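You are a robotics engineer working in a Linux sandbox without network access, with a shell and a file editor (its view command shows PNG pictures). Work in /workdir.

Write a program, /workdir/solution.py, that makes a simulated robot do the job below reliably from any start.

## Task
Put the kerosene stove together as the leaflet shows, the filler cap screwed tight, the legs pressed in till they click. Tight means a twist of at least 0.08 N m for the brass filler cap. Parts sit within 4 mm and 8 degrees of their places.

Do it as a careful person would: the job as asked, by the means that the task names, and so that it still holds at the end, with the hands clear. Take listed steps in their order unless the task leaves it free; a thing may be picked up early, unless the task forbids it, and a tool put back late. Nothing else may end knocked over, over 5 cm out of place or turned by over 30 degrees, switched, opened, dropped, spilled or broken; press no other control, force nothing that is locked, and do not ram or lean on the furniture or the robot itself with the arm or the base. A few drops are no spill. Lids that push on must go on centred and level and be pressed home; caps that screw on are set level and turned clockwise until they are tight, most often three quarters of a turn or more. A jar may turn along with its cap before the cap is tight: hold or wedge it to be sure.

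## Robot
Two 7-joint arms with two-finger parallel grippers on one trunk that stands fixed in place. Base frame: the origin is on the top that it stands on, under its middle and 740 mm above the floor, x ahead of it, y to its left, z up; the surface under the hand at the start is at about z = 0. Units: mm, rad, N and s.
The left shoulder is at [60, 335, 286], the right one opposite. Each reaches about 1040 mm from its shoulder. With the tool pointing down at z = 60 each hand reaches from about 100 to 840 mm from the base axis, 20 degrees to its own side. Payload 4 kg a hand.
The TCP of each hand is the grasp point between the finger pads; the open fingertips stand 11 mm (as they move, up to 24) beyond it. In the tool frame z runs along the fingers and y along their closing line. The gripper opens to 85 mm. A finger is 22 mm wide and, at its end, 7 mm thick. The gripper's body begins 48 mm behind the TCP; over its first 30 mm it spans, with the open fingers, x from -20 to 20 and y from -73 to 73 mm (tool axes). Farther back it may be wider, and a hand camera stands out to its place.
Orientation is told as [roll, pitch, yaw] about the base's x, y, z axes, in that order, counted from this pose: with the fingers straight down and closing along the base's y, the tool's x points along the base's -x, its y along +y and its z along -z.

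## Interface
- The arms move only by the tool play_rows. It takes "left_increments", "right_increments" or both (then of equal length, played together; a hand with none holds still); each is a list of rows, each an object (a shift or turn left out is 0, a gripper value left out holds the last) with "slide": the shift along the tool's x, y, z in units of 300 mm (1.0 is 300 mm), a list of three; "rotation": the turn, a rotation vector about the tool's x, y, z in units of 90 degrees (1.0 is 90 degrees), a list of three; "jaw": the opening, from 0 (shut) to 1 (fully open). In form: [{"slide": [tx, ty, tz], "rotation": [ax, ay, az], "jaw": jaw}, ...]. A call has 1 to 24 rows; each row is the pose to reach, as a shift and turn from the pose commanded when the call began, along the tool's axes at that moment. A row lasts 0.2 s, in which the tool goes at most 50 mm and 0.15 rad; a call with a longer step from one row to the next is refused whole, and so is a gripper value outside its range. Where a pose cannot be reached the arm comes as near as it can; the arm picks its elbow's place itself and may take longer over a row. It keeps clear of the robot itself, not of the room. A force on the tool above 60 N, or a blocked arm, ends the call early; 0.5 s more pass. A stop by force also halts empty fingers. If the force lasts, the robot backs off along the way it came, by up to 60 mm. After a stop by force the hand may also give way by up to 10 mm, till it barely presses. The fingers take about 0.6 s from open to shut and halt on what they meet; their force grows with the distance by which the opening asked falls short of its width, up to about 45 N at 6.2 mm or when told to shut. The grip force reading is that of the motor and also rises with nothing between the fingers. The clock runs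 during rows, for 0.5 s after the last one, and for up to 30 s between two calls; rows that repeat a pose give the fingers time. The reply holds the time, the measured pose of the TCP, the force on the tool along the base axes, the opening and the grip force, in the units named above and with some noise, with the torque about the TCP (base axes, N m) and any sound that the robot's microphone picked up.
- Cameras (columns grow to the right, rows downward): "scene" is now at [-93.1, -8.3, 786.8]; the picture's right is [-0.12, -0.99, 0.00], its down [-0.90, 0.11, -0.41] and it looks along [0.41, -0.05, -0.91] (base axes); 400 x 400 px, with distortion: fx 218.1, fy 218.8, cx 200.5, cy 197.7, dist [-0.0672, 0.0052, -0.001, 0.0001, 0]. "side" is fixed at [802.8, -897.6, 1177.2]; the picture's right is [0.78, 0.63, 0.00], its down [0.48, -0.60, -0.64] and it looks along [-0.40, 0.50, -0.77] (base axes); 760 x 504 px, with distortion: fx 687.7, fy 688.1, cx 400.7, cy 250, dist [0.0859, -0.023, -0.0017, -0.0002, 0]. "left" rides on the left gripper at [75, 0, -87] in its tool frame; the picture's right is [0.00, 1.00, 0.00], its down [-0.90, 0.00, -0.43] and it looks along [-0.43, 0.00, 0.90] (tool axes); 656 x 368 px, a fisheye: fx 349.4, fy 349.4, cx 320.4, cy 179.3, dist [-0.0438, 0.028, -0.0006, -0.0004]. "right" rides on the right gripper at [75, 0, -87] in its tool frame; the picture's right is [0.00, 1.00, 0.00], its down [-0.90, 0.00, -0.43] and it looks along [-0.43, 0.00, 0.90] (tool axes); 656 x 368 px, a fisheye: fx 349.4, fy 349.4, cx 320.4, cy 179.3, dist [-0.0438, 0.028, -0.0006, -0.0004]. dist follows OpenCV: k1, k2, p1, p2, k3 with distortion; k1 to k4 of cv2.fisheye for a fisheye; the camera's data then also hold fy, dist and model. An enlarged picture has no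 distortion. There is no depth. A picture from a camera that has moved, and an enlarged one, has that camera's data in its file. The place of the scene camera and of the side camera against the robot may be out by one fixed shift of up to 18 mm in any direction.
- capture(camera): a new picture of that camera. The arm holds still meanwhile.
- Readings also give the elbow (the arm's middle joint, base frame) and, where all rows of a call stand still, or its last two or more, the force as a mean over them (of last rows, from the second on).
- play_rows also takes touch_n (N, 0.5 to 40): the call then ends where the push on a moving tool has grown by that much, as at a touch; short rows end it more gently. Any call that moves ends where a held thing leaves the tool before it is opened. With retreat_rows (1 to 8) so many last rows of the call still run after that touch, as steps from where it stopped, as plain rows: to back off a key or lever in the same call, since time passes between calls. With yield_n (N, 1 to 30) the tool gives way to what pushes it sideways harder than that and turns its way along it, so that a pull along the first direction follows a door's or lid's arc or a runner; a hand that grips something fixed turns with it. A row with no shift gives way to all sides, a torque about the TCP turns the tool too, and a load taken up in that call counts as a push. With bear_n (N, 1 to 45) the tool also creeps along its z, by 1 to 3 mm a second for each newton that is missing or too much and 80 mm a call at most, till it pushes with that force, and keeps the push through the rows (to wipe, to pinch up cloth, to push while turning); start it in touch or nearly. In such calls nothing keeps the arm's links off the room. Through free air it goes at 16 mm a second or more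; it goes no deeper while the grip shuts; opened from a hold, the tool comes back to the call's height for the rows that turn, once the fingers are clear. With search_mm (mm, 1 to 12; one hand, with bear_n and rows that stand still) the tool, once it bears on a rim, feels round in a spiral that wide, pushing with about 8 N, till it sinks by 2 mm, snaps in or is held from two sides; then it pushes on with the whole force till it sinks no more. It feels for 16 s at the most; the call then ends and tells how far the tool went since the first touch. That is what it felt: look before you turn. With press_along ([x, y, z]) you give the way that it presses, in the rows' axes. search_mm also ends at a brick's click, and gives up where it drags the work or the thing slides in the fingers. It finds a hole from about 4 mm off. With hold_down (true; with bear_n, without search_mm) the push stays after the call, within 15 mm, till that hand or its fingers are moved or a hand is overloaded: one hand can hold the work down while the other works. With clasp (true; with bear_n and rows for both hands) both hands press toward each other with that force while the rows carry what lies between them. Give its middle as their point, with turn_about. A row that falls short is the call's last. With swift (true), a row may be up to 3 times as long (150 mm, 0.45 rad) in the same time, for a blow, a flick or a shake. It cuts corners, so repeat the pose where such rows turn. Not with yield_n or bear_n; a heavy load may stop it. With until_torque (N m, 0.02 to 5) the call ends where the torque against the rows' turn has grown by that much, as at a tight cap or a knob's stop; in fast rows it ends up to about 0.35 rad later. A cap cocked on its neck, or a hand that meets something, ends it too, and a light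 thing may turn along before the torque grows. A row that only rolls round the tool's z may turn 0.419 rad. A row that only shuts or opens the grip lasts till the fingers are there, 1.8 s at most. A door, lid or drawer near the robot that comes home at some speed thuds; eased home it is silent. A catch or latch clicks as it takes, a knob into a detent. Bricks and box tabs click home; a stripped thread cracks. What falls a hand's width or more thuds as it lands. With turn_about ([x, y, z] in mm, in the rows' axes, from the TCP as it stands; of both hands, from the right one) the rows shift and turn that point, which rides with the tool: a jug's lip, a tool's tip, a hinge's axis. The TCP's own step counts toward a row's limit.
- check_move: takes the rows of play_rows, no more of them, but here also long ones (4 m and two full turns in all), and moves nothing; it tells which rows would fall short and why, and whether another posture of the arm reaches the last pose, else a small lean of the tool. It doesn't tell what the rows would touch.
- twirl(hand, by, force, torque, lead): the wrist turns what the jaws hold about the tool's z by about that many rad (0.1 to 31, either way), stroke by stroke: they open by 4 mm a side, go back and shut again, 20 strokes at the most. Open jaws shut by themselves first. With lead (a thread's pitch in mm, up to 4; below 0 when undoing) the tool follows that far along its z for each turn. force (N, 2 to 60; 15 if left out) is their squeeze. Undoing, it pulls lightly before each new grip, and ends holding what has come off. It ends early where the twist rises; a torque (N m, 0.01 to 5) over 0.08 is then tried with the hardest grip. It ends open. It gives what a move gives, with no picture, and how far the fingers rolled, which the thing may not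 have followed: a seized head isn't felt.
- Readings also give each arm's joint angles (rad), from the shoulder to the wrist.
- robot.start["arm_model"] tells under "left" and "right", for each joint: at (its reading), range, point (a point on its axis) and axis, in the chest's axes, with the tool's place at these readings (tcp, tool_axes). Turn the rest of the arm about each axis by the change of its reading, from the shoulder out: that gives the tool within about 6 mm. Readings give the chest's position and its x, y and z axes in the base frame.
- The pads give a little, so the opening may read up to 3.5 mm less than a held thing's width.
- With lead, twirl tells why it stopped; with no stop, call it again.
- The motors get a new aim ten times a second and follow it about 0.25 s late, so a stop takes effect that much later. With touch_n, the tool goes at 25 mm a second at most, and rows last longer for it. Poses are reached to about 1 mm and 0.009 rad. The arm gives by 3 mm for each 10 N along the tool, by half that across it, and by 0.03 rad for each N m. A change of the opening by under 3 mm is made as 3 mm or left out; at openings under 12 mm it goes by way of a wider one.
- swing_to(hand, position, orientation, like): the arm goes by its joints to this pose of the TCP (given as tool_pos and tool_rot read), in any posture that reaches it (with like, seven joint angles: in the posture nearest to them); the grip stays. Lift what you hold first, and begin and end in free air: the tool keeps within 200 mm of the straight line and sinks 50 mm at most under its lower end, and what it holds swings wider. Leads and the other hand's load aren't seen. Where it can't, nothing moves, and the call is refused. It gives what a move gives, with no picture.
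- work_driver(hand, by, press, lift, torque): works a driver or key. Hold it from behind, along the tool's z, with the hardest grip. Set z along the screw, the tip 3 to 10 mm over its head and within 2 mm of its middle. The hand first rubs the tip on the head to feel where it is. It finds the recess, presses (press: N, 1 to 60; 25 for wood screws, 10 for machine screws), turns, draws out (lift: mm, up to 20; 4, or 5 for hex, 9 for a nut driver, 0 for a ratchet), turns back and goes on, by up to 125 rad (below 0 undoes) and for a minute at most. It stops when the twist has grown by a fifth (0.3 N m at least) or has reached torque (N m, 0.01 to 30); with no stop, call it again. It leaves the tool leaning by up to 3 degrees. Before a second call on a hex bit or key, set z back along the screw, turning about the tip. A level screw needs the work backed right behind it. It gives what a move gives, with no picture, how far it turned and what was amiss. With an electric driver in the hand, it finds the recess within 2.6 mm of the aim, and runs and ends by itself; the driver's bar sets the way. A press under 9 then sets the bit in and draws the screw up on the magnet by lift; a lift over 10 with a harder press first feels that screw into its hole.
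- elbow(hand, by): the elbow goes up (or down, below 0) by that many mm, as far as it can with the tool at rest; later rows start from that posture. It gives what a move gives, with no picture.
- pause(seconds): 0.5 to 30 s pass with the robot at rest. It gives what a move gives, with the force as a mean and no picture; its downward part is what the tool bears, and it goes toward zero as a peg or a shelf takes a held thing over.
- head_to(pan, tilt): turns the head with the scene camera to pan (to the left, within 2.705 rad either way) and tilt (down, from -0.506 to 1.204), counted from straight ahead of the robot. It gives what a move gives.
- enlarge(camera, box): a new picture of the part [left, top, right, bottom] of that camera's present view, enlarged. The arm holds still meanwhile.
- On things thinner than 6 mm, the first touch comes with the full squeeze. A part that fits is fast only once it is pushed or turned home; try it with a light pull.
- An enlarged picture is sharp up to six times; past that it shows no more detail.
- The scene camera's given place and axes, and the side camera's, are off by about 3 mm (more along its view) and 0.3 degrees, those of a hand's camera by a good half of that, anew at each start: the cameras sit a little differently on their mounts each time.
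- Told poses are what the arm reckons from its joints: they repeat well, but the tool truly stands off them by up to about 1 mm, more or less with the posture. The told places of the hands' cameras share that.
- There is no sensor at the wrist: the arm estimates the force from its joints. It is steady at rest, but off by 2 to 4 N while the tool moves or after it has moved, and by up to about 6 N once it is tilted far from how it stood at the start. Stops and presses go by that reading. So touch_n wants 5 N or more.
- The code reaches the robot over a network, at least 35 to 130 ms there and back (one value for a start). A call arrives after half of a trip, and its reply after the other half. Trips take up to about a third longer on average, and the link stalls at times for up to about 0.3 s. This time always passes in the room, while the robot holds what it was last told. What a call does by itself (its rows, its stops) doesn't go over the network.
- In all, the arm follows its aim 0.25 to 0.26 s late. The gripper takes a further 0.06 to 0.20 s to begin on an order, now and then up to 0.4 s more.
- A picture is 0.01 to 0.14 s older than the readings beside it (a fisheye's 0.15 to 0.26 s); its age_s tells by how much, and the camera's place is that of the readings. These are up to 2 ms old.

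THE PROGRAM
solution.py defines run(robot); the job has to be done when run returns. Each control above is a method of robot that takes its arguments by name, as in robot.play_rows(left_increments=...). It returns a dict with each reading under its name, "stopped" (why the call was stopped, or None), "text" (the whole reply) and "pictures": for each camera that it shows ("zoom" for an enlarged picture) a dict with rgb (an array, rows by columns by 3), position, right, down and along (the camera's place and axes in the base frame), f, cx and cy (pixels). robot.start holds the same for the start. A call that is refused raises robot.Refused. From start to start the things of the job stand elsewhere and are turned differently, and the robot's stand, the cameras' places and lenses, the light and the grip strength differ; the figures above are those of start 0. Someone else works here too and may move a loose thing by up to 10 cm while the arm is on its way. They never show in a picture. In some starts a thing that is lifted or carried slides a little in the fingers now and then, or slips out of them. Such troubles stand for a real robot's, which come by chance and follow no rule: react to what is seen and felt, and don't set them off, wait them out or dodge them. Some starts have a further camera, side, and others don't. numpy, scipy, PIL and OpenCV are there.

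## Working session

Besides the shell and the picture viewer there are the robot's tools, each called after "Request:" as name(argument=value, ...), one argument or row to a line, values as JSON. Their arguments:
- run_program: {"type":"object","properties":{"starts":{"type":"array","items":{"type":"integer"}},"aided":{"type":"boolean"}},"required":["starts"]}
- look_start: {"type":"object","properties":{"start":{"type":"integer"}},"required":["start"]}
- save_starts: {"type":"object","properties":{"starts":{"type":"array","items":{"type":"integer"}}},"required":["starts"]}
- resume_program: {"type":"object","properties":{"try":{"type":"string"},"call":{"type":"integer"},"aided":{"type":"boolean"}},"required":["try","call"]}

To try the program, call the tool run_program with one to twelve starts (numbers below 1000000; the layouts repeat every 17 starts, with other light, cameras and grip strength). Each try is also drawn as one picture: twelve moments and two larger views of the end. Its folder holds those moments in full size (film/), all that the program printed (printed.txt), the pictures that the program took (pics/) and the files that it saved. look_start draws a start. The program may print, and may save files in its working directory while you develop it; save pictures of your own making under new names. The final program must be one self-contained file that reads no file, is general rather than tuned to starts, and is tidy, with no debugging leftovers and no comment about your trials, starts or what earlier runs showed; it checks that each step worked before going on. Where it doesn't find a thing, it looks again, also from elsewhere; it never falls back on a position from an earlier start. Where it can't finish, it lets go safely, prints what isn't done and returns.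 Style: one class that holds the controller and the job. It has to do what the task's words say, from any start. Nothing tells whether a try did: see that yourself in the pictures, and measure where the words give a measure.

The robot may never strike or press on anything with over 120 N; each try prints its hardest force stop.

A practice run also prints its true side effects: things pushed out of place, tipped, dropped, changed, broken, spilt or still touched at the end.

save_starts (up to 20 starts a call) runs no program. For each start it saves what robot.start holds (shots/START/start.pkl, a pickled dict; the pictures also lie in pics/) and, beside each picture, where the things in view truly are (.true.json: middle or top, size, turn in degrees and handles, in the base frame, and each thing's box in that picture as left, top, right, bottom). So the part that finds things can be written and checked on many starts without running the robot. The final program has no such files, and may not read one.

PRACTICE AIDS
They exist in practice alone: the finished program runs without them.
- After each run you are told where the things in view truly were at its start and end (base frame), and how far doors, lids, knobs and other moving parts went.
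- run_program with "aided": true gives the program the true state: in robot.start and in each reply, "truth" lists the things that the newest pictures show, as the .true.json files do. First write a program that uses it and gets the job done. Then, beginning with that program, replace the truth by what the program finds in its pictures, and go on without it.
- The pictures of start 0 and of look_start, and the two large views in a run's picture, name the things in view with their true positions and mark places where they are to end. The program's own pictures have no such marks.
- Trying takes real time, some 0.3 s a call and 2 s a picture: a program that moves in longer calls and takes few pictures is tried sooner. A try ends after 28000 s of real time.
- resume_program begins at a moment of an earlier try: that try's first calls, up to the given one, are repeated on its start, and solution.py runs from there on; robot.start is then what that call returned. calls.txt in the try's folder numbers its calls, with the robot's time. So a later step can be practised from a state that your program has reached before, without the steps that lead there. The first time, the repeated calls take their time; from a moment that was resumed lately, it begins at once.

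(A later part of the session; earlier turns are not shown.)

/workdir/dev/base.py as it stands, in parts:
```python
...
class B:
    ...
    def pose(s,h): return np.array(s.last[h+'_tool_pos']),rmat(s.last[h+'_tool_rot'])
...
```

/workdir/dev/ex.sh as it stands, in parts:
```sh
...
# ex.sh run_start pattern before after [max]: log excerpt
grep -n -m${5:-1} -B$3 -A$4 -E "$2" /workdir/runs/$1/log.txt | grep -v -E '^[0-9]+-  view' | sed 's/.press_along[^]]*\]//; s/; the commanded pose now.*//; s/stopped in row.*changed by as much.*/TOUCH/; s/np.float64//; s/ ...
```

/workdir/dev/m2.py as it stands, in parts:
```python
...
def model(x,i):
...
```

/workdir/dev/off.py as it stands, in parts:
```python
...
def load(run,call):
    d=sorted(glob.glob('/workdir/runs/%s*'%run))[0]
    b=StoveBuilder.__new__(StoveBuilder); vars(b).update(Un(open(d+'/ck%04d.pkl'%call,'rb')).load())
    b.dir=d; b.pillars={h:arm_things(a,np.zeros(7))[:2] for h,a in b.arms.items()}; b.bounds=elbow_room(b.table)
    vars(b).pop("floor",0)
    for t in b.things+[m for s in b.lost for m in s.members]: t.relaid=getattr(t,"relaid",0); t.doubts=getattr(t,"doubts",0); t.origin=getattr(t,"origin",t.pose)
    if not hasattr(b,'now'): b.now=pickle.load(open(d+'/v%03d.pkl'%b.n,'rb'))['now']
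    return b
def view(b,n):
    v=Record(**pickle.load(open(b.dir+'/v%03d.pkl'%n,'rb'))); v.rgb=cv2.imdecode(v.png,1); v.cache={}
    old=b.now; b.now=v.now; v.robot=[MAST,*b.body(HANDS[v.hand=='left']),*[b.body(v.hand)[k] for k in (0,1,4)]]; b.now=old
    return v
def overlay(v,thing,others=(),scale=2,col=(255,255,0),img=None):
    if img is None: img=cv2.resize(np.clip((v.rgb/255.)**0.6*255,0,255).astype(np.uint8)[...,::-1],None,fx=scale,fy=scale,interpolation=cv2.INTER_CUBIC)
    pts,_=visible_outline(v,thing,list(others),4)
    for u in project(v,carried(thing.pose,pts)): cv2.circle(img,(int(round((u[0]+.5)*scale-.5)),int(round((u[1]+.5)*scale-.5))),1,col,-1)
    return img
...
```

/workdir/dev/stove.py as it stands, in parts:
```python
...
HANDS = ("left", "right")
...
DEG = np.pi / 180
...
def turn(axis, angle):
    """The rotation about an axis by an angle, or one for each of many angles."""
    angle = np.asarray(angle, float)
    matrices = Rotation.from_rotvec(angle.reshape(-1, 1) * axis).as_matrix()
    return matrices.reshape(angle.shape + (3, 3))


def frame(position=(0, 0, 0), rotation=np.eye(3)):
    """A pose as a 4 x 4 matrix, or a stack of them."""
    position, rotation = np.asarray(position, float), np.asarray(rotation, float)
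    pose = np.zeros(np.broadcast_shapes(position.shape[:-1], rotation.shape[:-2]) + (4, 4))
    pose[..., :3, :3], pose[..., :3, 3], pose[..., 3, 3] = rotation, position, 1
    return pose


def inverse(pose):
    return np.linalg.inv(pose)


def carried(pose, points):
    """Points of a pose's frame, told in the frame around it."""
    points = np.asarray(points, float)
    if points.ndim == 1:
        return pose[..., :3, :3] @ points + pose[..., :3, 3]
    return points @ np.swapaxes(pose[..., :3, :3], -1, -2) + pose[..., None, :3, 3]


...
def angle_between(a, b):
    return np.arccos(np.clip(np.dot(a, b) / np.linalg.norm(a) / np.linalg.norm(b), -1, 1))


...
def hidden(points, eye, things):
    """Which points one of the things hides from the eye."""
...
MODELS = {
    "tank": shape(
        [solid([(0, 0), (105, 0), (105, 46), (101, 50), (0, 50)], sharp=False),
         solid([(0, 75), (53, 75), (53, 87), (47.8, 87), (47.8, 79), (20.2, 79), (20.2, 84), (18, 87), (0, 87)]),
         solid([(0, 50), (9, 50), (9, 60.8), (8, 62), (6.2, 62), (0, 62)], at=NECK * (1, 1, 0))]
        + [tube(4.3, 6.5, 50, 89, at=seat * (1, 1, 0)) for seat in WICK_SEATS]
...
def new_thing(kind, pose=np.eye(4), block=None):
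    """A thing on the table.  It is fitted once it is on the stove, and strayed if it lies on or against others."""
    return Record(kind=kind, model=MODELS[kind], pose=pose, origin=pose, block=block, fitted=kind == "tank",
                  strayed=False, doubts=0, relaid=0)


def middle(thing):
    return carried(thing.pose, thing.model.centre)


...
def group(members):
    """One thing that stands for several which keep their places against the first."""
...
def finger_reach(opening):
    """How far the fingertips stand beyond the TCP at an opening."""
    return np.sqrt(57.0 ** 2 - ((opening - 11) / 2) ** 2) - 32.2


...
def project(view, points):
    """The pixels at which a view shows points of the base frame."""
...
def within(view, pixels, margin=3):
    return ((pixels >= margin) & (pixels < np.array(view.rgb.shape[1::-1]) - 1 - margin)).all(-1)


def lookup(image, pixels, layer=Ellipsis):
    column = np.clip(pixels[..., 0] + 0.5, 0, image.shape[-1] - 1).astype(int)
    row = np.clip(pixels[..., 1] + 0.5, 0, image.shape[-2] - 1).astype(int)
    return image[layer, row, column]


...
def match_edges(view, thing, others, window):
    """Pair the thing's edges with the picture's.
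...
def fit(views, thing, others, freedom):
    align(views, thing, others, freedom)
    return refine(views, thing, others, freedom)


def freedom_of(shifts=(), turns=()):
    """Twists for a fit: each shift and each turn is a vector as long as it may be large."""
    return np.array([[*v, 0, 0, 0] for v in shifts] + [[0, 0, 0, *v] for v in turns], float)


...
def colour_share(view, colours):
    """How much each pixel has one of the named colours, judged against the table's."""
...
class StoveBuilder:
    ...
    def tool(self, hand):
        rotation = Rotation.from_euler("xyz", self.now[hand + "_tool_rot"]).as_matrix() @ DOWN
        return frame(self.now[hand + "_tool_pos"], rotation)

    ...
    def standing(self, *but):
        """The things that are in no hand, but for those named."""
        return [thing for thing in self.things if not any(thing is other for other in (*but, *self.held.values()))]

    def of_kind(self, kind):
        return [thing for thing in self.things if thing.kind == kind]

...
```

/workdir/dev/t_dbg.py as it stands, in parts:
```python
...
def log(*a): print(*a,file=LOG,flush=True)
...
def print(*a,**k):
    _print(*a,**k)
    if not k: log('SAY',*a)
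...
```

```bash
cd /workdir/dev; sed -n '757,866p' ../runs/025_start8/log.txt | grep -v '^  view' | sed 's/.press_along[^]]*\]//; s/; the commanded pose now.*//; s/stopped in row.*changed by as much.*/TOUCH/; s/np.float64//' | cut -c1-200
```

```text
CHECKPOINT 559 step 14 rest try 1 clock 991.8
PLAN rest [ 226.69 -326.05   15.  ] 1 ('left', (3.4), 7, 'tilts', 0, 0) 0.8s
  #560 995.3 play_ l [255.5, 88.7, 229.5] [0.0, 0.002, 0.524] F [0.4, 0.6, -0.9] w 19.2   
  #561 999.2 swing l [293.4, -133.6, 222.1] [0.017, 0.007, 1.377] F [1.4, 0.2, 0.7] w 19.2  [1.073, 0.567, -0.03, 1.358, -0.002, 1.22, 0.667] 
  #562 1003.1 swing l [221.7, -320.3, 145.0] [0.0, -0.001, 2.229] F [-1.2, -1.8, 0.6] w 19.2  [1.328, 1.028, 0.014, 0.7, -0.014, 1.415, -0.407] 
  fit rest [94] s=0.65 at [ 228.3  -325.65   -0.19] moved [ 1.61  0.39 -0.19] [0.   0.   0.24]
  #565 1005.7 play_ l [224.2, -320.2, 62.5] [0.0, -0.003, 2.229] F [0.5, 0.5, 2.7] w 19.2   
  fit rest [94, 95] s=0.68 at [ 228.26 -325.54   -0.49] moved [-0.04  0.11 -0.31] [ 0.    0.   -0.39]
  #568 1009.3 play_ l [224.1, -319.9, 37.1] [0.0, -0.003, 2.229] F [0.2, -0.6, 1.5] w 19.2 {'touch_n': 9}  
  #569 1010.7 play_ l [224.1, -319.9, 37.4] [0.0, -0.003, 2.229] F [0.3, -0.4, 2.5] w 8.8   
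  #570 1013.1 play_ l [224.1, -320.2, 82.6] [0.0, -0.003, 2.229] F [1.1, -1.7, -1.0] w 8.8 {'touch_n': 20}  
  #571 1014.8 play_ l [223.8, -319.5, 172.1] [0.0, -0.005, 2.228] F [0.0, -1.8, -1.8] w 8.8   
  #572 1018.2 swing l [358.3, -118.4, 236.7] [0.002, -0.005, 1.644] F [-0.8, -0.2, -1.0] w 8.8  [0.969, 0.602, -0.023, 1.248, 0.016, 1.297, 0.506] 
  #573 1021.7 swing l [342.6, 117.8, 244.1] [0.0, -0.006, 1.064] F [1.5, -1.8, -0.5] w 8.8  [0.628, 0.182, -0.019, 1.873, 0.01, 1.089, 1.424] 
  #574 1022.8 pause l [342.5, 117.9, 243.9] [0.0, -0.005, 1.056] F [0.7, 0.1, 1.3] w 8.8   
  fit rest [96] s=0.48 at [339.71 112.96 205.92] moved [ 0.67  1.06 -0.07] [-0.52  0.65 -0.  ]
  fit ring [96] s=0.59 at [292.39  29.1  175.98] moved [0.26 0.11 0.23] [-0.    0.    0.54]
  #576 1024.4 play_ l [323.5, 86.4, 243.0] [-0.007, -0.014, 1.073] F [0.6, 0.5, 0.1] w 8.8   
  #577 1026.0 play_ l [326.0, 86.6, 232.7] [-0.007, -0.014, 1.072] F [-0.2, -0.6, -0.1] w 8.8   
  #578 1027.5 play_ l [322.8, 86.3, 232.3] [-0.007, -0.014, 1.072] F [0.3, 0.4, -0.5] w 8.8   
  #579 1028.3 play_ l [324.1, 86.5, 232.0] [-0.007, -0.014, 1.072] F [0.0, 0.3, -1.3] w 8.8   
  #580 1030.4 play_ l [324.3, 85.9, 228.2] [-0.007, -0.014, 1.072] F [0.1, -0.5, -0.6] w 8.8 {'touch_n': 7}  TOUCH
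  #581 1046.3 play_ l [325.5, 90.5, 218.4] [-0.031, -0.003, 1.04] F [-1.5, 0.8, 4.2] w 9.2 {'bear_n': 9, , 'search_mm': 3.5}  the left tool went since the first touch: [1.2, 4.6, -1.3] | stopped in ro
  #582 1048.9 play_ l [325.5, 90.4, 218.4] [-0.031, -0.003, 1.04] F [-1.7, -0.1, 2.6] w 8.8 {'bear_n': 2, }  
  #583 1050.2 play_ l [325.4, 90.4, 217.2] [-0.031, -0.003, 1.04] F [0.1, 0.0, -0.3] w 19.2   
  #584 1051.6 play_ l [325.4, 90.3, 254.4] [-0.031, -0.001, 1.04] F [0.1, -0.6, -0.3] w 19.2   
RELEASED rest [328.97  93.86 180.31] [-1.73 -0.06 59.25]
  fit None [97] s=0.49 at [294.87  30.53  93.83] moved [ 2.58  2.16 -1.42] [0.   0.   0.72]
  fit rest [97] s=0.53 at [323.09  83.19 180.91] moved [ 1.41  1.5  -0.89] [-0.48 -0.14  0.  ]
TRUTH [('iron pot rest', [324.0, 85.0, 196.0], 61.0, 4)] mine [323.03  83.32 196.8 ]
CHECKPOINT 587 step 15 rest try 1 clock 1052.7
PLAN rest [ 295.13 -438.67   15.  ] 1 ('right', (4.5), 66, 'tilts', 0, 0) 0.5s
  #588 1056.8 swing l [415.9, 295.3, 321.3] [-0.012, -0.005, 1.7] F [-0.6, -1.5, 0.9] w 19.2  [0.084, 0.117, -0.019, 1.688, 0.01, 1.326, 1.337] 
  #589 1059.1 swing l [354.1, 506.2, 390.7] [0.002, 0.002, 2.36] F [0.1, 0.0, -0.7] w 19.2  [-0.398, 0.065, 0.161, 1.524, -0.012, 1.555, 1.342] 
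  #590 1060.1 play_ r [230.4, -629.4, 390.7] [-0.002, -0.002, -1.571] F [0.9, 0.2, -0.1] w 19.6   
  #591 1066.4 swing r [302.3, -436.2, 144.3] [0.004, -0.002, -2.852] F [1.0, 1.4, 0.0] w 19.6  [-0.429, 0.168, -0.017, 2.307, 0.009, 0.667, 0.695] 
  fit rest [98] s=0.60 at [ 295.18 -439.42   -0.07] moved [ 0.04 -0.75 -0.07] [ 0.    0.   -0.19]
  #594 1069.1 play_ r [302.6, -437.2, 63.1] [0.002, -0.002, -2.854] F [0.6, 0.6, 0.6] w 19.6   
  fit rest [98, 99] s=0.61 at [ 295.15 -439.52   -0.14] moved [-0.03 -0.11 -0.06] [ 0.    0.   -0.02]
  #597 1072.5 play_ r [302.2, -436.4, 36.9] [0.002, -0.002, -2.852] F [0.7, 1.2, 0.5] w 19.6 {'touch_n': 9}  
  #598 1074.0 play_ r [302.3, -436.5, 37.0] [0.002, -0.002, -2.852] F [0.7, 1.0, 0.5] w 8.8   
  #599 1076.4 play_ r [302.8, -436.9, 82.5] [0.002, -0.002, -2.852] F [0.0, 0.2, -0.6] w 8.8 {'touch_n': 20}  
  #600 1078.4 play_ r [301.9, -437.4, 233.1] [0.002, -0.002, -2.854] F [1.7, -0.5, -1.4] w 8.8   
  #601 1081.2 swing r [375.7, -217.5, 241.6] [0.0, -0.003, -1.415] F [0.3, -1.5, -1.0] w 8.8  [0.271, 0.145, -0.08, 1.929, 0.017, 1.07, 1.368] 
  #602 1083.9 swing r [243.7, 28.4, 242.3] [0.004, -0.007, 0.017] F [1.3, 0.3, -1.1] w 8.8  [1.087, 0.284, -0.012, 1.74, 0.009, 1.11, 2.058] 
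  #603 1085.0 pause r [244.1, 28.1, 242.5] [0.005, -0.007, 0.015] F [1.3, 0.2, -1.1] w 8.8   
  fit rest [100] s=0.44 at [252.66  29.66 207.73] moved [0.66 1.33 2.33] [-0.38 -0.63 -0.  ]
  fit rest [100] s=0.53 at [257.26  29.78 205.78] moved [5.26 1.45 3.38] [  0.13 -12.01  -0.05]
  fit rest [100] s=0.48 at [257.08  29.96 201.37] moved [5.07 1.62 7.97] [ 0.81 -7.77 -0.06]
  fit rest [100] s=0.30 at [250.79  29.77 185.9 ] moved [-1.21  1.43  1.5 ] [ 1.58  0.3  -0.  ]
  fit rest [100] s=0.53 at [257.25  29.78 205.82] moved [-1.    1.37  0.12] [-0.12  5.16  0.02]
  fit rest [100] s=0.50 at [260.9   29.27 203.53] moved [-0.01  0.82  6.43] [-0.95  2.06 -0.  ]
  fit rest [100] s=0.46 at [262.28  29.37 197.01] moved [-1.28  0.88  8.51] [-0.23  2.03  0.01]
  fit rest [100] s=0.35 at [246.94  29.99 202.55] moved [1.87 1.76 1.45] [ 1.14 -3.5   0.01]
  fit rest [100] s=0.32 at [240.6   30.45 196.38] moved [-1.8   2.25  3.88] [1.91 2.71 0.02]
  fit rest [100] s=0.39 at [231.98  29.72 184.72] moved [-7.76  1.57  0.82] [ 1.17 11.02  0.03]
  fit rest [100] s=0.37 at [264.92  29.94 211.08] moved [1.68 1.48 0.39] [ 0.7  -4.71 -0.01]
  fit rest [100] s=0.33 at [272.82  29.06 210.1 ] moved [4.5  0.53 6.83] [ -0.94 -13.64  -0.01]
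  fit rest [100] s=0.30 at [276.75  31.48 205.51] moved [3.34 2.88 9.68] [ 3.89 -7.33  0.01]
  fit rest [100] s=0.31 at [240.11  30.45 198.67] moved [ 2.06  2.32 -3.23] [ 2.26 -5.43 -0.04]
  fit rest [100] s=0.32 at [232.1   30.55 193.74] moved [-0.87  2.5  -0.74] [ 3.27  1.85 -0.02]
  fit rest [100] s=0.37 at [231.97  29.82 184.73] moved [ 4.09  1.86 -2.32] [ 1.56 -6.14 -0.04]
  fit ring [100] s=0.31 at [295.88  31.11 176.75] moved [3.49 2.   1.  ] [0.  0.  0.8]
  #605 1089.5 play_ r [244.1, 28.4, 273.3] [0.005, -0.007, 0.015] F [0.7, -0.1, -0.5] w 8.8   
  #606 1091.0 swing r [250.7, 28.9, 272.6] [0.004, 0.204, 0.033] F [1.0, -0.4, -1.9] w 8.8  [0.962, 0.349, 0.012, 1.564, -0.173, 1.354, 2.272] 
  #607 1091.8 play_ r [250.7, 27.8, 245.2] [0.004, 0.206, 0.033] F [0.6, -0.2, -0.3] w 8.8   
  #608 1092.9 pause r [250.7, 28.0, 245.6] [0.004, 0.206, 0.035] F [0.7, -0.1, -0.1] w 8.8   
  fit rest [101] s=0.45 at [256.29  29.02 205.76] moved [ 0.52 -0.6  -1.16] [-0.44  0.19  0.  ]
  fit rest [101] s=0.46 at [256.23  29.05 205.75] moved [ 0.46 -0.58  1.82] [-0.32  0.35 -0.  ]
  fit rest [101] s=0.44 at [258.54  29.16 198.85] moved [ 2.76 -0.46  3.93] [ 0.67 -3.83 -0.02]
  fit rest [101] s=0.43 at [259.56  29.25 195.53] moved [ 3.79 -0.37  9.6 ] [ 0.82 -5.17 -0.05]
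  fit rest [101] s=0.45 at [258.5   29.13 199.58] moved [-4.05 -0.71 -8.02] [ 0.08 11.59  0.06]
  fit rest [101] s=0.46 at [258.55  29.1  198.55] moved [-6.66 -0.83 -0.45] [-0.1  13.95  0.  ]
  fit rest [101] s=0.40 at [260.63  29.32 192.22] moved [-7.24 -0.71  1.82] [ 0.39  9.86 -0.  ]
  fit rest [101] s=0.44 at [256.33  29.12 201.16] moved [ 8.12 -0.25 -1.26] [  0.87 -14.32  -0.01]
  fit rest [101] s=0.29 at [242.02  25.63 189.58] moved [-3.54 -3.65 -4.24] [-4.7   2.73 -0.02]
  fit rest [101] s=0.42 at [249.1   29.23 183.54] moved [ 6.2   0.05 -1.68] [ 1.28 -7.54 -0.03]
  fit rest [101] s=0.32 at [269.5   29.05 219.96] moved [ 1.56 -0.95  6.85] [-2.12 -3.6   0.02]
  fit rest [101] s=0.34 at [274.88  26.83 213.71] moved [ 1.86 -3.34  8.02] [-4.39 -4.04 -0.02]
  fit rest [101] s=0.38 at [279.62  28.33 206.66] moved [ 1.52 -2.01  8.4 ] [-2.68 -2.96  0.01]
  fit rest [101] s=0.36 at [236.46  28.34 207.21] moved [-4.09 -0.77  4.  ] [0.71 6.04 0.11]
  fit rest [101] s=0.32 at [228.07  26.51 202.25] moved [-7.4  -2.42  6.46] [-2.63 14.12 -0.03]
  fit rest [101] s=0.40 at [223.    25.68 197.11] moved [-7.39 -3.07  8.75] [-3.8  12.62 -0.03]
  fit ring [101] s=0.41 at [296.4   31.17 177.81] moved [0.52 0.07 2.06] [-0.   -0.   -0.03]
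  #610 1096.9 play_ r [230.4, 28.3, 245.1] [0.003, 0.204, 0.035] F [0.2, 0.5, -0.2] w 8.8   
  #611 1097.7 play_ r [230.7, 28.4, 237.4] [0.003, 0.206, 0.035] F [0.8, 1.8, -0.6] w 8.8   
  #612 1100.7 play_ r [230.7, 28.4, 225.8] [0.003, 0.206, 0.035] F [-0.3, 1.3, -0.9] w 8.8 {'touch_n': 7}  
  #613 1101.9 play_ r [230.6, 28.3, 225.8] [0.003, 0.206, 0.035] F [-0.4, 1.2, -0.4] w 19.2   
  #614 1103.3 play_ r [230.3, 28.4, 259.1] [0.003, 0.204, 0.035] F [0.0, 1.1, -0.5] w 19.2   
RELEASED rest [225.8   29.09 185.98] [  -0.17   -0.66 -178.39]
  fit None [102] s=0.43 at [295.39  29.33 105.86] moved [-0.89 -1.1   0.12] [ 0.   -0.   -0.27]
  fit rest [102] s=0.64 at [238.32  30.91 182.4 ] moved [2.11 1.46 0.75] [-2.47  0.19 -0.02]
  #617 1108.8 swing r [399.9, -174.2, 326.6] [-0.011, 0.101, -0.759] F [0.6, 0.2, -0.2] w 19.2  [0.33, 0.197, -0.031, 1.58, -0.08, 1.419, 2.037] 
  #618 1111.1 swing r [388.1, -423.8, 390.9] [0.002, 0.002, -1.569] F [1.3, 0.3, 0.2] w 19.2  [-0.202, 0.061, 0.087, 1.525, -0.007, 1.553, 1.864] 
  #619 1114.1 swing l [400.2, 224.2, 362.1] [0.047, -0.174, 1.702] F [-0.8, -1.9, -0.7] w 19.2  [0.431, 0.194, 0.03, 1.478, 0.12, 1.599, 1.031] 
  #620 1117.1 swing l [214.1, -9.3, 336.4] [0.002, -0.349, 1.047] F [0.0, -1.2, -0.3] w 19.2  [1.318, 0.325, -0.026, 1.429, 0.243, 1.648, 0.737] 
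  fit None [103] s=0.36 at [295.12  29.78 105.07] moved [-1.16 -0.65 -0.68] [0.   0.   0.06]
  fit rest [103] s=0.27 at [237.56  28.39 180.91] moved [ 1.35 -1.06 -0.73] [ 0.5   1.5  -0.01]
TRUTH [('iron pot rest', [233.0, 30.0, 202.0], -178.0, 4)] mine [236.19  29.45 196.64]
SAY the rest does not sit in its place
```

```bash
cd /workdir/dev; sed -n '867,880p;1000,1015p;1040,1075p' ../runs/025_start8/log.txt | grep -v '^  view' | sed 's/.press_along[^]]*\]//; s/; the commanded pose now.*//; s/stopped in row.*changed by as much.*/TOUCH/; s/np.float64//' | cut -c1-220; grep '#581 ' ../runs/025_start8/log.txt | cut -c200-700
```

```text
CHECKPOINT 623 step 15 rest try 2 clock 1118.2
  #624 1124.3 swing l [401.1, 224.9, 362.0] [-0.014, -0.175, 2.096] F [-0.1, -2.3, 0.9] w 19.2  [0.389, 0.199, -0.009, 1.473, 0.119, 1.602, 0.646] 
  #625 1127.4 swing l [354.2, 505.4, 390.8] [0.0, 0.005, 3.138] F [-0.3, -1.0, 1.9] w 19.2  [-0.517, 0.063, 0.028, 1.525, -0.003, 1.55, 0.548] 
  #626 1130.6 swing r [231.2, -74.6, 369.9] [0.0, 0.351, -0.527] F [0.6, 1.1, -1.2] w 19.2  [0.644, 0.051, -0.007, 1.667, -0.323, 1.566, 1.99] 
search rest  [(0.12, 0.22, 1.0, [128.0, -590.0, 15.0]), (0.12, 0.24, 1.0, [195.0, -603.0, 22.0]), (0.12, 0.23, 1.0, [117.0, -579.0, 15.0])]
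  #629 1136.2 swing r [366.1, -366.6, 264.5] [-0.234, -0.024, -2.155] F [1.9, 1.9, -0.4] w 19.2  [-0.169, 0.216, 0.026, 1.785, -0.073, 1.367, 1.203] 
  #630 1139.3 swing r [173.1, -615.7, 177.5] [0.0, -0.353, 2.618] F [1.2, 1.3, -0.3] w 19.2  [-1.025, 0.391, 0.007, 1.899, 0.18, 1.169, 0.41] 
search rest ZOOM [(0.25, 0.45, 1.0, [139.0, -607.0, 15.0]), (0.23, 0.52, 1.0, [136.0, -606.0, 9.0]), (0.19, 0.53, 1.0, [147.0, -611.0, 15.0])]
PLAN rest [ 385.94 -451.13   15.  ] 1 ('right', (3.2), 66, 'tilts', 0, 0) 1.3s
  #633 1145.7 play_ r [173.5, -615.7, 177.7] [0.0, -0.353, 2.62] F [1.2, 1.3, -0.3] w 19.2   
  #634 1148.2 swing r [393.9, -452.4, 145.2] [0.004, 0.002, 2.923] F [0.5, 0.0, 1.6] w 19.2  [-0.358, 0.337, -0.005, 2.047, 0.007, 0.754, 0.131] 
  #699 1292.9 play_ r [223.7, 27.4, 244.7] [-0.028, 0.007, -3.114] F [-2.3, -0.3, 16.4] w 8.8   
  #700 1293.8 play_ r [224.2, 27.0, 244.7] [-0.032, 0.007, -3.112] F [-5.0, -0.2, 21.5] w 8.8   
  #701 1294.6 play_ r [224.8, 27.9, 237.3] [-0.036, 0.009, -3.112] F [-8.0, -0.8, 30.8] w 8.8   
  #702 1295.4 play_ r [224.9, 27.9, 235.0] [-0.028, 0.005, -3.098] F [-10.4, -0.8, 35.1] w 8.8   
  #703 1296.2 play_ r [224.5, 27.3, 231.5] [-0.032, 0.003, -3.096] F [-11.8, 2.3, 34.9] w 8.8   
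  #704 1297.8 play_ r [230.7, 20.7, 213.9] [-0.009, 0.005, -3.114] F [-0.8, 0.5, 5.3] w 8.8   heard: thud
SAY the right hand fell short
  #705 1299.7 play_ r [231.2, 20.8, 266.0] [-0.005, 0.003, -3.114] F [0.7, 0.3, -0.8] w 8.8   heard: thud
  #706 1305.4 swing r [405.0, -449.9, 266.8] [-0.026, 0.007, -0.215] F [1.1, 0.9, -0.6] w 8.8  [0.445, 0.241, 0.946, 1.813, -0.18, 1.192, -2.803] 
  #707 1307.4 play_ r [404.0, -450.1, 88.0] [-0.023, 0.0, -0.212] F [0.9, -1.0, -1.0] w 8.8   
  #708 1311.6 play_ r [403.8, -450.3, 35.8] [-0.023, 0.002, -0.212] F [1.1, 0.6, 0.8] w 8.8 {'touch_n': 7}  
  #709 1312.8 play_ r [404.4, -450.2, 36.0] [-0.023, 0.002, -0.212] F [0.7, 1.2, 1.2] w 18.8   
  #710 1314.2 play_ r [404.7, -450.0, 71.1] [-0.023, 0.0, -0.215] F [0.1, 0.5, 0.3] w 18.8   
  #711 1315.4 play_ r [404.1, -450.3, 70.3] [-0.023, 0.002, -0.215] F [0.8, 0.6, 0.5] w 23.9   
  #712 1318.4 play_ r [404.1, -449.8, 130.5] [-0.023, 0.0, -0.213] F [1.5, 0.6, -0.2] w 23.9 {'touch_n': 15}  
CHECKPOINT 712 step 15 rest try 4 clock 1318.4
  fit rest [116] s=0.49 at [196.24  27.53 191.74] moved [7.87 0.51 6.96] [-0.8  -9.68 -0.07]
  fit rest [116] s=0.39 at [203.73  27.93 210.52] moved [-3.61  0.59  4.2 ] [-0.79  9.66  0.01]
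  fit rest [116] s=0.53 at [205.03  27.8  190.43] moved [-4.97  0.41 -7.3 ] [-0.72  9.74  0.01]
  fit rest [116] s=0.52 at [211.59  27.91 182.77] moved [-1.07  0.48 -6.35] [-0.7   3.44  0.02]
  fit rest [116] s=0.48 at [186.76  27.46 199.34] moved [ 0.24  0.47 -3.66] [-1.58  0.64  0.02]
  fit rest [116] s=0.42 at [188.88  27.62 197.78] moved [7.44 0.72 2.21] [ -0.51 -12.78  -0.12]
  fit rest [116] s=0.45 at [189.22  27.59 195.71] moved [12.86  0.79  7.56] [ -0.63 -17.1   -0.17]
  fit rest [116] s=0.41 at [215.71  28.35 216.46] moved [3.12 0.93 5.16] [ -0.63 -10.59   0.02]
  fit rest [116] s=0.39 at [213.87  28.17 209.53] moved [-3.81  0.66  5.65] [-0.54  6.46  0.01]
  fit rest [116] s=0.53 at [218.18  28.2  188.23] moved [-4.58  0.61 -8.21] [-0.5   9.82 -0.01]
  fit ring [116] s=0.09 at [296.66  31.51 174.86] moved [ 1.47  1.79 -0.89] [0.   0.   0.14]
  fit ring [116] s=0.10 at [307.1   30.32 175.33] moved [11.91  0.61 -0.42] [-0.   -0.    0.37]
SAY the ring is not where it was
  #730 1349.9 play_ r [192.9, 26.3, 342.7] [-0.003, 0.0, -3.126] F [1.4, -0.5, -1.3] w 9.2   
  #731 1353.1 swing r [392.8, -176.7, 326.6] [-0.033, 0.024, 1.478] F [0.9, 0.8, 0.3] w 9.2  [1.203, 0.155, 0.876, 1.679, -0.086, 1.344, -1.979] 
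  #732 1356.5 swing r [385.9, -445.2, 342.0] [-0.009, -0.131, -0.224] F [-0.3, 0.4, 0.2] w 9.2  [1.295, 0.197, 1.918, 1.792, -0.236, 1.299, -2.697] 
  #733 1358.8 play_ r [386.2, -444.7, 103.3] [-0.007, -0.131, -0.224] F [2.1, -0.7, 0.6] w 9.2   
  #734 1363.0 play_ r [386.2, -444.7, 51.1] [-0.007, -0.131, -0.222] F [1.3, 0.3, 0.8] w 9.2 {'touch_n': 7}  
  #735 1364.2 play_ r [386.1, -444.8, 50.8] [-0.007, -0.131, -0.222] F [1.1, 0.3, 1.4] w 18.8   
  #736 1365.2 play_ r [385.8, -444.3, 69.2] [-0.007, -0.131, -0.222] F [1.2, -0.3, 0.7] w 18.8   
  #737 1366.5 play_ r [385.9, -444.4, 69.1] [-0.007, -0.131, -0.222] F [1.1, -0.4, 0.8] w 23.9   
  #738 1369.5 play_ r [385.7, -444.3, 129.2] [-0.007, -0.131, -0.222] F [1.3, -0.6, -0.1] w 23.9 {'touch_n': 15}  
CHECKPOINT 738 step 15 rest try 5 clock 1369.5
  #739 1372.0 swing l [398.5, 273.6, 378.9] [-0.015, 0.174, 2.61] F [1.2, 0.0, -0.9] w 19.2  [0.113, -0.052, 0.003, 1.695, -0.059, 1.333, 0.431] 
  #740 1374.4 swing l [285.2, 70.4, 370.2] [-0.004, 0.351, 2.093] F [1.0, -1.9, 1.1] w 19.2  [0.756, -0.171, -0.01, 1.868, -0.105, 1.108, 0.311] 
search tank  [(0.1, 0.21, 1.0, [296.0, 31.0, 106.0]), (0.08, 0.17, 0.97, [296.0, 29.0, 106.0]), (0.07, 0.13, 0.98, [296.0, 30.0, 106.0])]
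  #743 1382.5 play_ r [386.3, -444.5, 279.9] [-0.007, -0.133, -0.222] F [1.1, 0.7, -0.8] w 23.9   
  #744 1385.5 swing r [395.4, -432.5, 314.0] [0.02, -0.021, 0.3] F [0.0, 1.3, -0.3] w 23.9  [0.394, 0.12, 0.819, 1.744, -0.12, 1.314, -2.389] 
  #745 1388.3 swing r [388.5, -424.0, 390.0] [0.002, -0.002, 0.782] F [2.4, 0.9, 0.2] w 23.9  [-0.243, 0.065, 0.045, 1.525, -0.005, 1.552, -2.07] 
  #746 1389.6 swing l [259.4, 93.2, 413.3] [-0.002, 0.351, 2.095] F [1.4, 0.6, -0.2] w 19.2  [0.749, -0.262, -0.017, 1.794, -0.103, 1.271, 0.293] 
search tank ZOOM [(0.15, 0.28, 1.0, [296.0, 31.0, 106.0]), (0.13, 0.28, 1.0, [296.0, 31.0, 106.0]), (0.13, 0.27, 1.0, [296.0, 31.0, 106.0])]
SAY no tank is where one seemed to be
  #749 1404.2 swing l [235.2, 171.0, 370.0] [-0.002, 0.352, 2.096] F [0.9, 0.7, -1.2] w 19.2  [0.49, -0.431, -0.002, 2.026, -0.192, 1.248, 0.586] 
3.5}  the left tool went since the first touch: [1.2, 4.6, -1.3] | stopped in row 10 (left hand): it sank and bears again, or is held from two sides; the commanded pose is now the measured one
```

```bash
cd /workdir/dev; cat > x1.py <<'E'
from off import *
b=load('025_start8',587)
ims=[]
for n,cands in ((100,[([252.66,29.66,207.73],0),([257.26,29.78,205.78],-12)]),(101,[([256.29,29.02,205.76],0)]),(102,[([238.3,30.9,182.4],0)])):
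    v=view(b,n); b.now=v.now
    ims.append(cv2.resize(np.clip((v.rgb/255.)**0.6*255,0,255).astype(np.uint8)[...,::-1],(600,600),interpolation=cv2.INTER_CUBIC))
    for p,sw in cands:
        th=Record(model=MODELS['rest'],pose=frame(p,turn(Y,sw*DEG)@turn(Z,181.6*DEG)))
        if n<102: ims.append(cv2.resize(overlay(v,th,[],3),(600,600),interpolation=cv2.INTER_AREA))
cv2.imwrite('/tmp/m.png',np.vstack([np.hstack(ims[:3]),np.hstack(ims[3:6])]))
E
python3 x1.py
```

```text
(no output)
```

View /tmp/m.png

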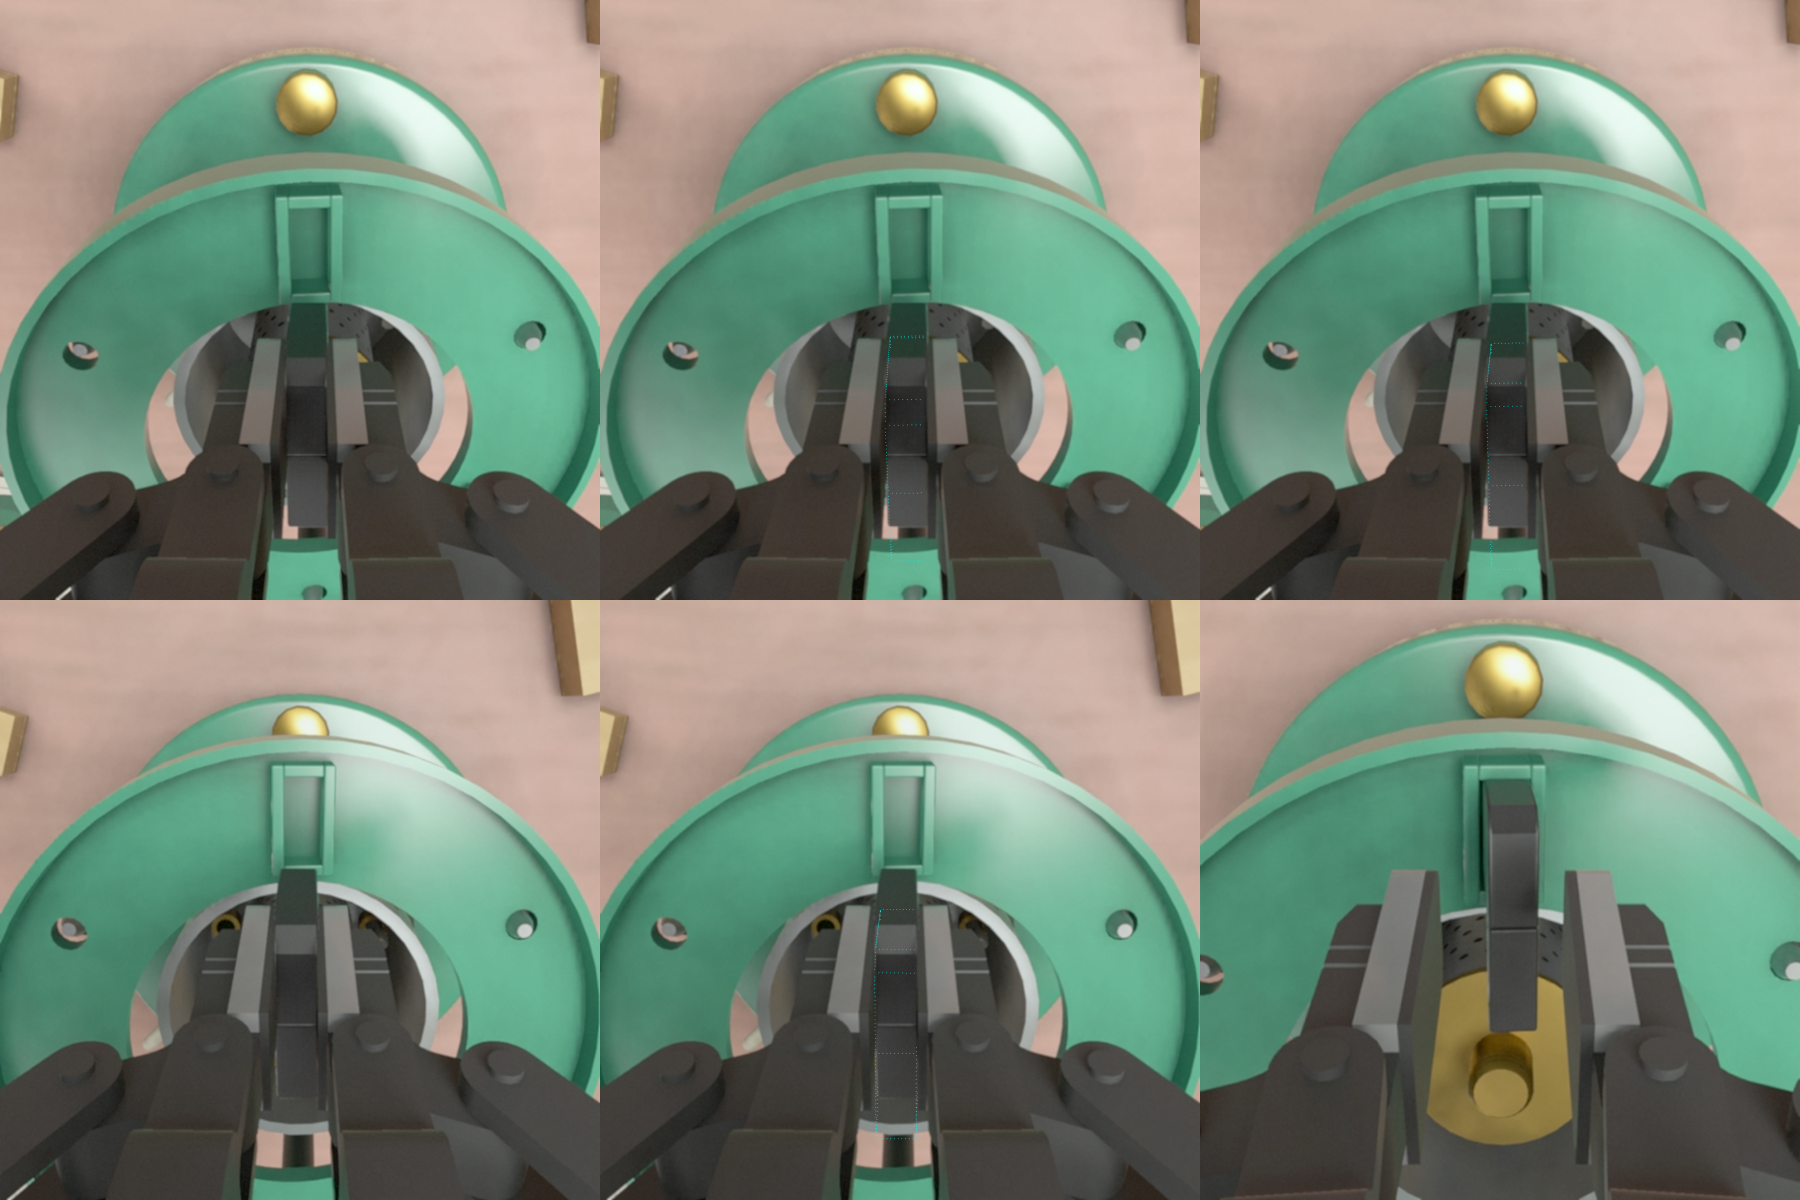

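```bash
cd /workdir/dev; cat > bench_make.py <<'E'
"""collect in-hand views with truth"""
from off import *
import os
NAME={'cap':'filler cap','wick':'wick','narrow tube':'narrow','wide tube':'wide','spreader':'spreader','leg':'leg','ring':'ring','rest':'rest'}
rows=[]
for d in sorted(glob.glob('/workdir/runs/0*')):
    if not os.path.exists(d+'/log.txt') or int(os.path.basename(d)[:3])<14: continue
    L=open(d+'/log.txt').read().split('\n'); grip=None; ck=None
    for i,l in enumerate(L):
        m=re.match(r'CHECKPOINT (\d+)',l)
        if m: ck=int(m.group(1)); first=True
        m=re.match(r"PLAN (.+?) \[.*\('(\w+)', [^,]+, (\d+), 'tilts', (\d+), (\d+)",l)
        if m: grip=(m.group(1),m.group(2),int(m.group(3)),int(m.group(4)),int(m.group(5)))
        m=re.match(r'  view (\d+) (\w+)',l)
        if m and grip and i+1<len(L) and L[i+1].startswith('  fit '+grip[0]+' [%s]'%m.group(1)):
            n=int(m.group(1)); f=d+'/v%03d.pkl'%n
            if not os.path.exists(f): continue
            v=pickle.load(open(f,'rb')); h=m.group(2); now=v['now']
            if now[h+'_grasp_force']<15 or 'truth' not in now: continue
            tp=np.array(now[h+'_tool_pos'])
            k=min((j for j,t in enumerate(v['things']) if t[0]==grip[0]),key=lambda j:np.linalg.norm(carried(v['things'][j][1],MODELS[grip[0]].centre)-tp))
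            mine=carried(v['things'][k][1],MODELS[grip[0]].centre)
            ts=[t for t in now['truth'] if NAME[grip[0]] in t['name']]
            t=min(ts,key=lambda t:np.linalg.norm(t['centre']-mine)) if ts else None
            if t is None or np.linalg.norm(t['centre']-mine)>55: t=None
            rows.append(dict(run=os.path.basename(d),n=n,ck=ck,k=k,kind=grip[0],hand=h,grip=grip,mine=mine,truth=t,first=first,width=now[h+'_gripper_width'])); first=False
pickle.dump(rows,open('bench.pkl','wb'))
print(len(rows),sum(r['truth'] is None for r in rows))
for r in rows:
    if r['truth'] and r['first']:
        e=np.array(r['truth']['centre'])-r['mine']
        if np.linalg.norm(e)>3.5 or min(r['truth']['tilt'],180-r['truth']['tilt'])>3: print(r['run'],r['n'],r['grip'],e.round(1),r['truth']['tilt'])
E
python3 bench_make.py
```

```text
414 17
020_start1 79 ('leg', 'left', 8, 15, 15) [ 2.3 -0.2  2.7] 0
022_start1 108 ('rest', 'right', 68, 30, 30) [-2.4 -3.   0.1] 1
022_start3 87 ('wide tube', 'left', 10, 0, 0) [ 1.6  1.8 -7.4] 3
022_start6 115 ('spreader', 'left', 2, 70, 70) [-1.2 -0.5 -4.9] 0
023_start4 77 ('narrow tube', 'left', 7, 0, 0) [ 14.7   3.6 -12.3] 25
025_start15 64 ('wick', 'right', 7, 0, 0) [ 3.  -1.3  1.6] 0
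025_start8 116 ('rest', 'right', 7, 0, 0) [-0.8  0.8 -3.1] 48
```

```bash
cd /workdir/dev; cat > bench.py <<'E'
from off import *
ROWS=pickle.load(open('bench.pkl','rb'))
_b={}
def setup(r):
    if r['run'] not in _b:
        _b.clear(); _b[r['run']]=load('025_start8',587)
    b=_b[r['run']]; b.dir='/workdir/runs/'+r['run']
    v=view(b,r['n']); b.now=v.now
    b.things=[new_thing(k,p) for k,p in v.things]; part=b.things[r['k']]
    b.tank=b.of_kind('tank')[0]
    b.held=dict.fromkeys(HANDS); b.held[r['hand']]=part
    part.grip=Record(width=r['width'],spare=10); part.in_hand=inverse(b.tool(r['hand']))@part.pose
    return b,v,part
E
cat > x1.py <<'E'
from bench import *
import collections
out=collections.defaultdict(list)
def info(v,seen,others,y):
    points,misses,change,trust=match_edges(v,seen,others,1.5)
    w=1-(change@y)**2/((change**2).sum(1)+1e-9)
    g=trust*np.exp(-0.5*misses**2)
    return (w*g).sum()/(w.sum()+1e-9), w.sum()
def colour(v,seen,others):
    pts=carried(seen.pose,seen.model.core); px=project(v,pts); ok=within(v,px)
    ok[ok]=~hidden(pts[ok],v.pose[:3,3],[*v.robot,*others])
    return lookup(colour_share(v,seen.model.colours),px[ok]).mean() if ok.any() else -1, ok.mean()
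res=[]
for r in ROWS:
    if not r['first']: continue
    b,v,part=setup(r); tool=b.tool(r['hand']); x,y,z=tool[:3,:3].T
    tips,across=carried(tool,(0,0,finger_reach(part.grip.width)-7)),np.cross(y,Z)
    seen=Record(model=part.model,pose=part.pose)
    turns=[np.append(np.cross(a,middle(seen)-tips),a) for a in (0.015*y,0.012*across)]
    s=fit([v],seen,b.standing(),np.vstack([freedom_of([1.2*x,1.8*y,1.2*z,Z]),*turns]))
    m2,ws=info(v,seen,b.standing(),y); c,cs=colour(v,seen,b.standing())
    ang=angle_between(v.pose[:3,3]-carried(part.pose,part.model.high*Z),part.pose[:3,2])/DEG
    res.append((r['kind'],r['run'],r['n'],r['grip'][2:],s,m2,ws,c,cs,ang))
pickle.dump(res,open('/tmp/res.pkl','wb'))
for kind in NAME if 0 else sorted({r[0] for r in res}):
    R=[r for r in res if r[0]==kind]; A=np.array([r[4:] for r in R])
    print(kind,len(R),'pct 0/5/25/50 s',np.percentile(A[:,0],[0,5,25,50]),'m2',np.percentile(A[:,1],[0,5,25,50]),'col',np.percentile(A[:,3],[0,5,25,50]))
    for r in sorted(R,key=lambda r:r[5])[:6]: print('    ',r[1:4],np.array(r[4:]))
E
time python3 x1.py
```

```text
cap 28 pct 0/5/25/50 s [0.49 0.55 0.57 0.62] m2 [0.53 0.56 0.6  0.69] col [0.89 0.92 0.93 0.96]
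     ('023_start0', 33, (8, 15, 15)) [ 0.55  0.53 65.75  0.95  1.   52.33]
     ('024_start6', 43, (8, 15, 15)) [ 0.56  0.55 64.93  0.95  1.   52.05]
     ('022_start8', 41, (8, 15, 15)) [ 0.55  0.57 65.11  0.96  1.   52.24]
     ('025_start16', 28, (8, 15, 15)) [ 0.57  0.59 66.63  0.97  1.   53.23]
     ('020_start6', 43, (8, 15, 15)) [ 0.57  0.59 65.42  0.93  1.   52.37]
     ('025_start8', 28, (6, 15, 15)) [ 0.49  0.59 58.4   0.89  1.   20.57]
leg 63 pct 0/5/25/50 s [0.21 0.46 0.51 0.55] m2 [0.08 0.49 0.53 0.58] col [0.95 1.   1.   1.  ]
     ('025_start4', 100, (7, 0, 0)) [ 0.21  0.08 78.64  0.95  1.   52.29]
     ('023_start4', 108, (7, 0, 0)) [ 0.49  0.48 76.63  1.    1.   51.97]
     ('020_start1', 116, (40, 13, 45)) [  0.53   0.48  74.98   1.     0.65 118.32]
     ('025_start8', 86, (7, 0, 0)) [ 0.46  0.49 78.    1.    1.   49.91]
     ('020_start5', 100, (7, 0, 0)) [ 0.48  0.5  78.01  1.    1.   51.95]
     ('022_start8', 85, (7, 0, 0)) [ 0.49  0.5  75.22  1.    1.   50.1 ]
narrow tube 28 pct 0/5/25/50 s [0.21 0.64 0.7  0.73] m2 [0.15 0.69 0.72 0.76] col [0.9  0.92 0.96 0.96]
     ('023_start4', 77, (7, 0, 0)) [  0.21   0.15 109.03   0.9    1.    41.96]
     ('023_start6', 78, (7, 0, 0)) [  0.63   0.69 110.81   0.95   1.    41.36]
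     ('024_start9', 79, (7, 0, 0)) [  0.68   0.71 108.98   0.98   1.    42.  ]
     ('022_start8', 73, (7, 0, 0)) [  0.67   0.71 109.84   0.96   1.    42.07]
     ('025_start15', 68, (7, 0, 0)) [  0.7    0.71 112.07   0.97   1.    41.51]
     ('022_start6', 80, (7, 0, 0)) [  0.69   0.72 110.22   0.95   1.    41.31]
rest 57 pct 0/5/25/50 s [0.31 0.4  0.5  0.54] m2 [0.02 0.37 0.54 0.64] col [0.89 0.98 1.   1.  ]
     ('025_start8', 116, (7, 0, 0)) [ 0.33  0.02 40.29  0.98  0.98 39.53]
     ('022_start8', 114, (66, 0, 0)) [ 0.31  0.18 40.52  1.    0.95 36.53]
     ('020_start5', 110, (66, 0, 0)) [ 0.36  0.3  40.44  1.    1.   38.08]
     ('025_start12', 94, (66, 0, 0)) [ 0.46  0.38 40.52  1.    1.   36.82]
     ('025_start8', 100, (66, 0, 0)) [ 0.44  0.4  38.48  1.    0.88 36.79]
     ('025_start15', 125, (65, 15, 15)) [ 0.41  0.41 46.01  0.99  0.98 20.69]
ring 19 pct 0/5/25/50 s [0.39 0.45 0.55 0.6 ] m2 [0.38 0.45 0.58 0.63] col [0.94 0.95 0.98 0.98]
     ('025_start8', 92, (3, 0, 0)) [  0.39   0.38 350.92   0.99   0.67  45.79]
     ('023_start7', 97, (3, 0, 0)) [  0.46   0.45 358.27   0.98   0.7   46.9 ]
     ('022_start8', 103, (3, 0, 0)) [  0.49   0.52 351.39   0.98   0.67  46.  ]
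     ('025_start12', 90, (3, 0, 0)) [  0.51   0.53 358.93   0.98   0.67  46.61]
     ('024_start9', 115, (3, 0, 0)) [  0.53   0.57 356.53   0.98   0.7   46.52]
     ('020_start5', 106, (3, 0, 0)) [  0.59   0.59 356.81   1.     0.67  47.5 ]
spreader 29 pct 0/5/25/50 s [0.36 0.39 0.46 0.51] m2 [0.35 0.38 0.49 0.54] col [0.93 0.94 0.98 1.  ]
     ('022_start6', 115, (2, 70, 70)) [ 0.36  0.35 85.51  0.97  0.55 35.5 ]
     ('019_start5', 69, (7, 0, 0)) [  0.38   0.38 102.91   1.     0.75  38.64]
     ('020_start5', 80, (7, 0, 0)) [  0.41   0.38 102.64   1.     0.73  38.32]
     ('025_start4', 78, (7, 0, 0)) [  0.45   0.44 101.88   0.98   0.7   37.9 ]
     ('023_start4', 100, (7, 0, 0)) [  0.44   0.45 102.97   0.99   0.73  38.19]
     ('022_start6', 133, (2, 70, 70)) [ 0.41  0.46 85.83  1.    0.53 35.67]
wick 161 pct 0/5/25/50 s [0.38 0.47 0.51 0.54] m2 [0.25 0.33 0.42 0.46] col [0.07 0.1  0.3  0.44]
     ('024_start9', 75, (7, 0, 0)) [ 0.42  0.25 29.22  0.62  1.   37.38]
     ('025_start14', 52, (5, 30, 30)) [ 0.38  0.27 45.63  0.93  1.    4.34]
     ('023_start7', 51, (7, 0, 0)) [ 0.54  0.28 28.73  0.45  0.97 37.02]
     ('024_start9', 59, (7, 0, 0)) [ 0.51  0.28 29.65  0.51  0.98 37.8 ]
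     ('022_start8', 61, (7, 0, 0)) [ 0.38  0.29 30.02  0.4   1.   36.64]
     ('025_start16', 40, (7, 0, 0)) [ 0.55  0.3  30.46  0.21  1.   37.41]
wide tube 21 pct 0/5/25/50 s [0.41 0.65 0.7  0.72] m2 [0.51 0.69 0.73 0.79] col [0.87 0.91 0.93 0.96]
     ('022_start3', 87, (10, 0, 0)) [  0.41   0.51 109.58   0.91   0.72  40.31]
     ('025_start12', 68, (10, 0, 0)) [  0.66   0.69 107.2    0.93   0.72  39.97]
     ('025_start15', 99, (1, 0, 0)) [  0.72   0.7  110.39   0.97   0.65  40.78]
     ('023_start4', 104, (10, 0, 0)) [  0.67   0.71 107.3    0.93   0.7   41.29]
     ('020_start5', 84, (1, 0, 0)) [  0.65   0.72 109.61   0.99   0.67  41.46]
     ('023_start0', 73, (1, 0, 0)) [  0.7    0.73 108.53   0.95   0.63  41.47]
real	1m46.661s
user	1m44.096s
sys	0m2.869s
```

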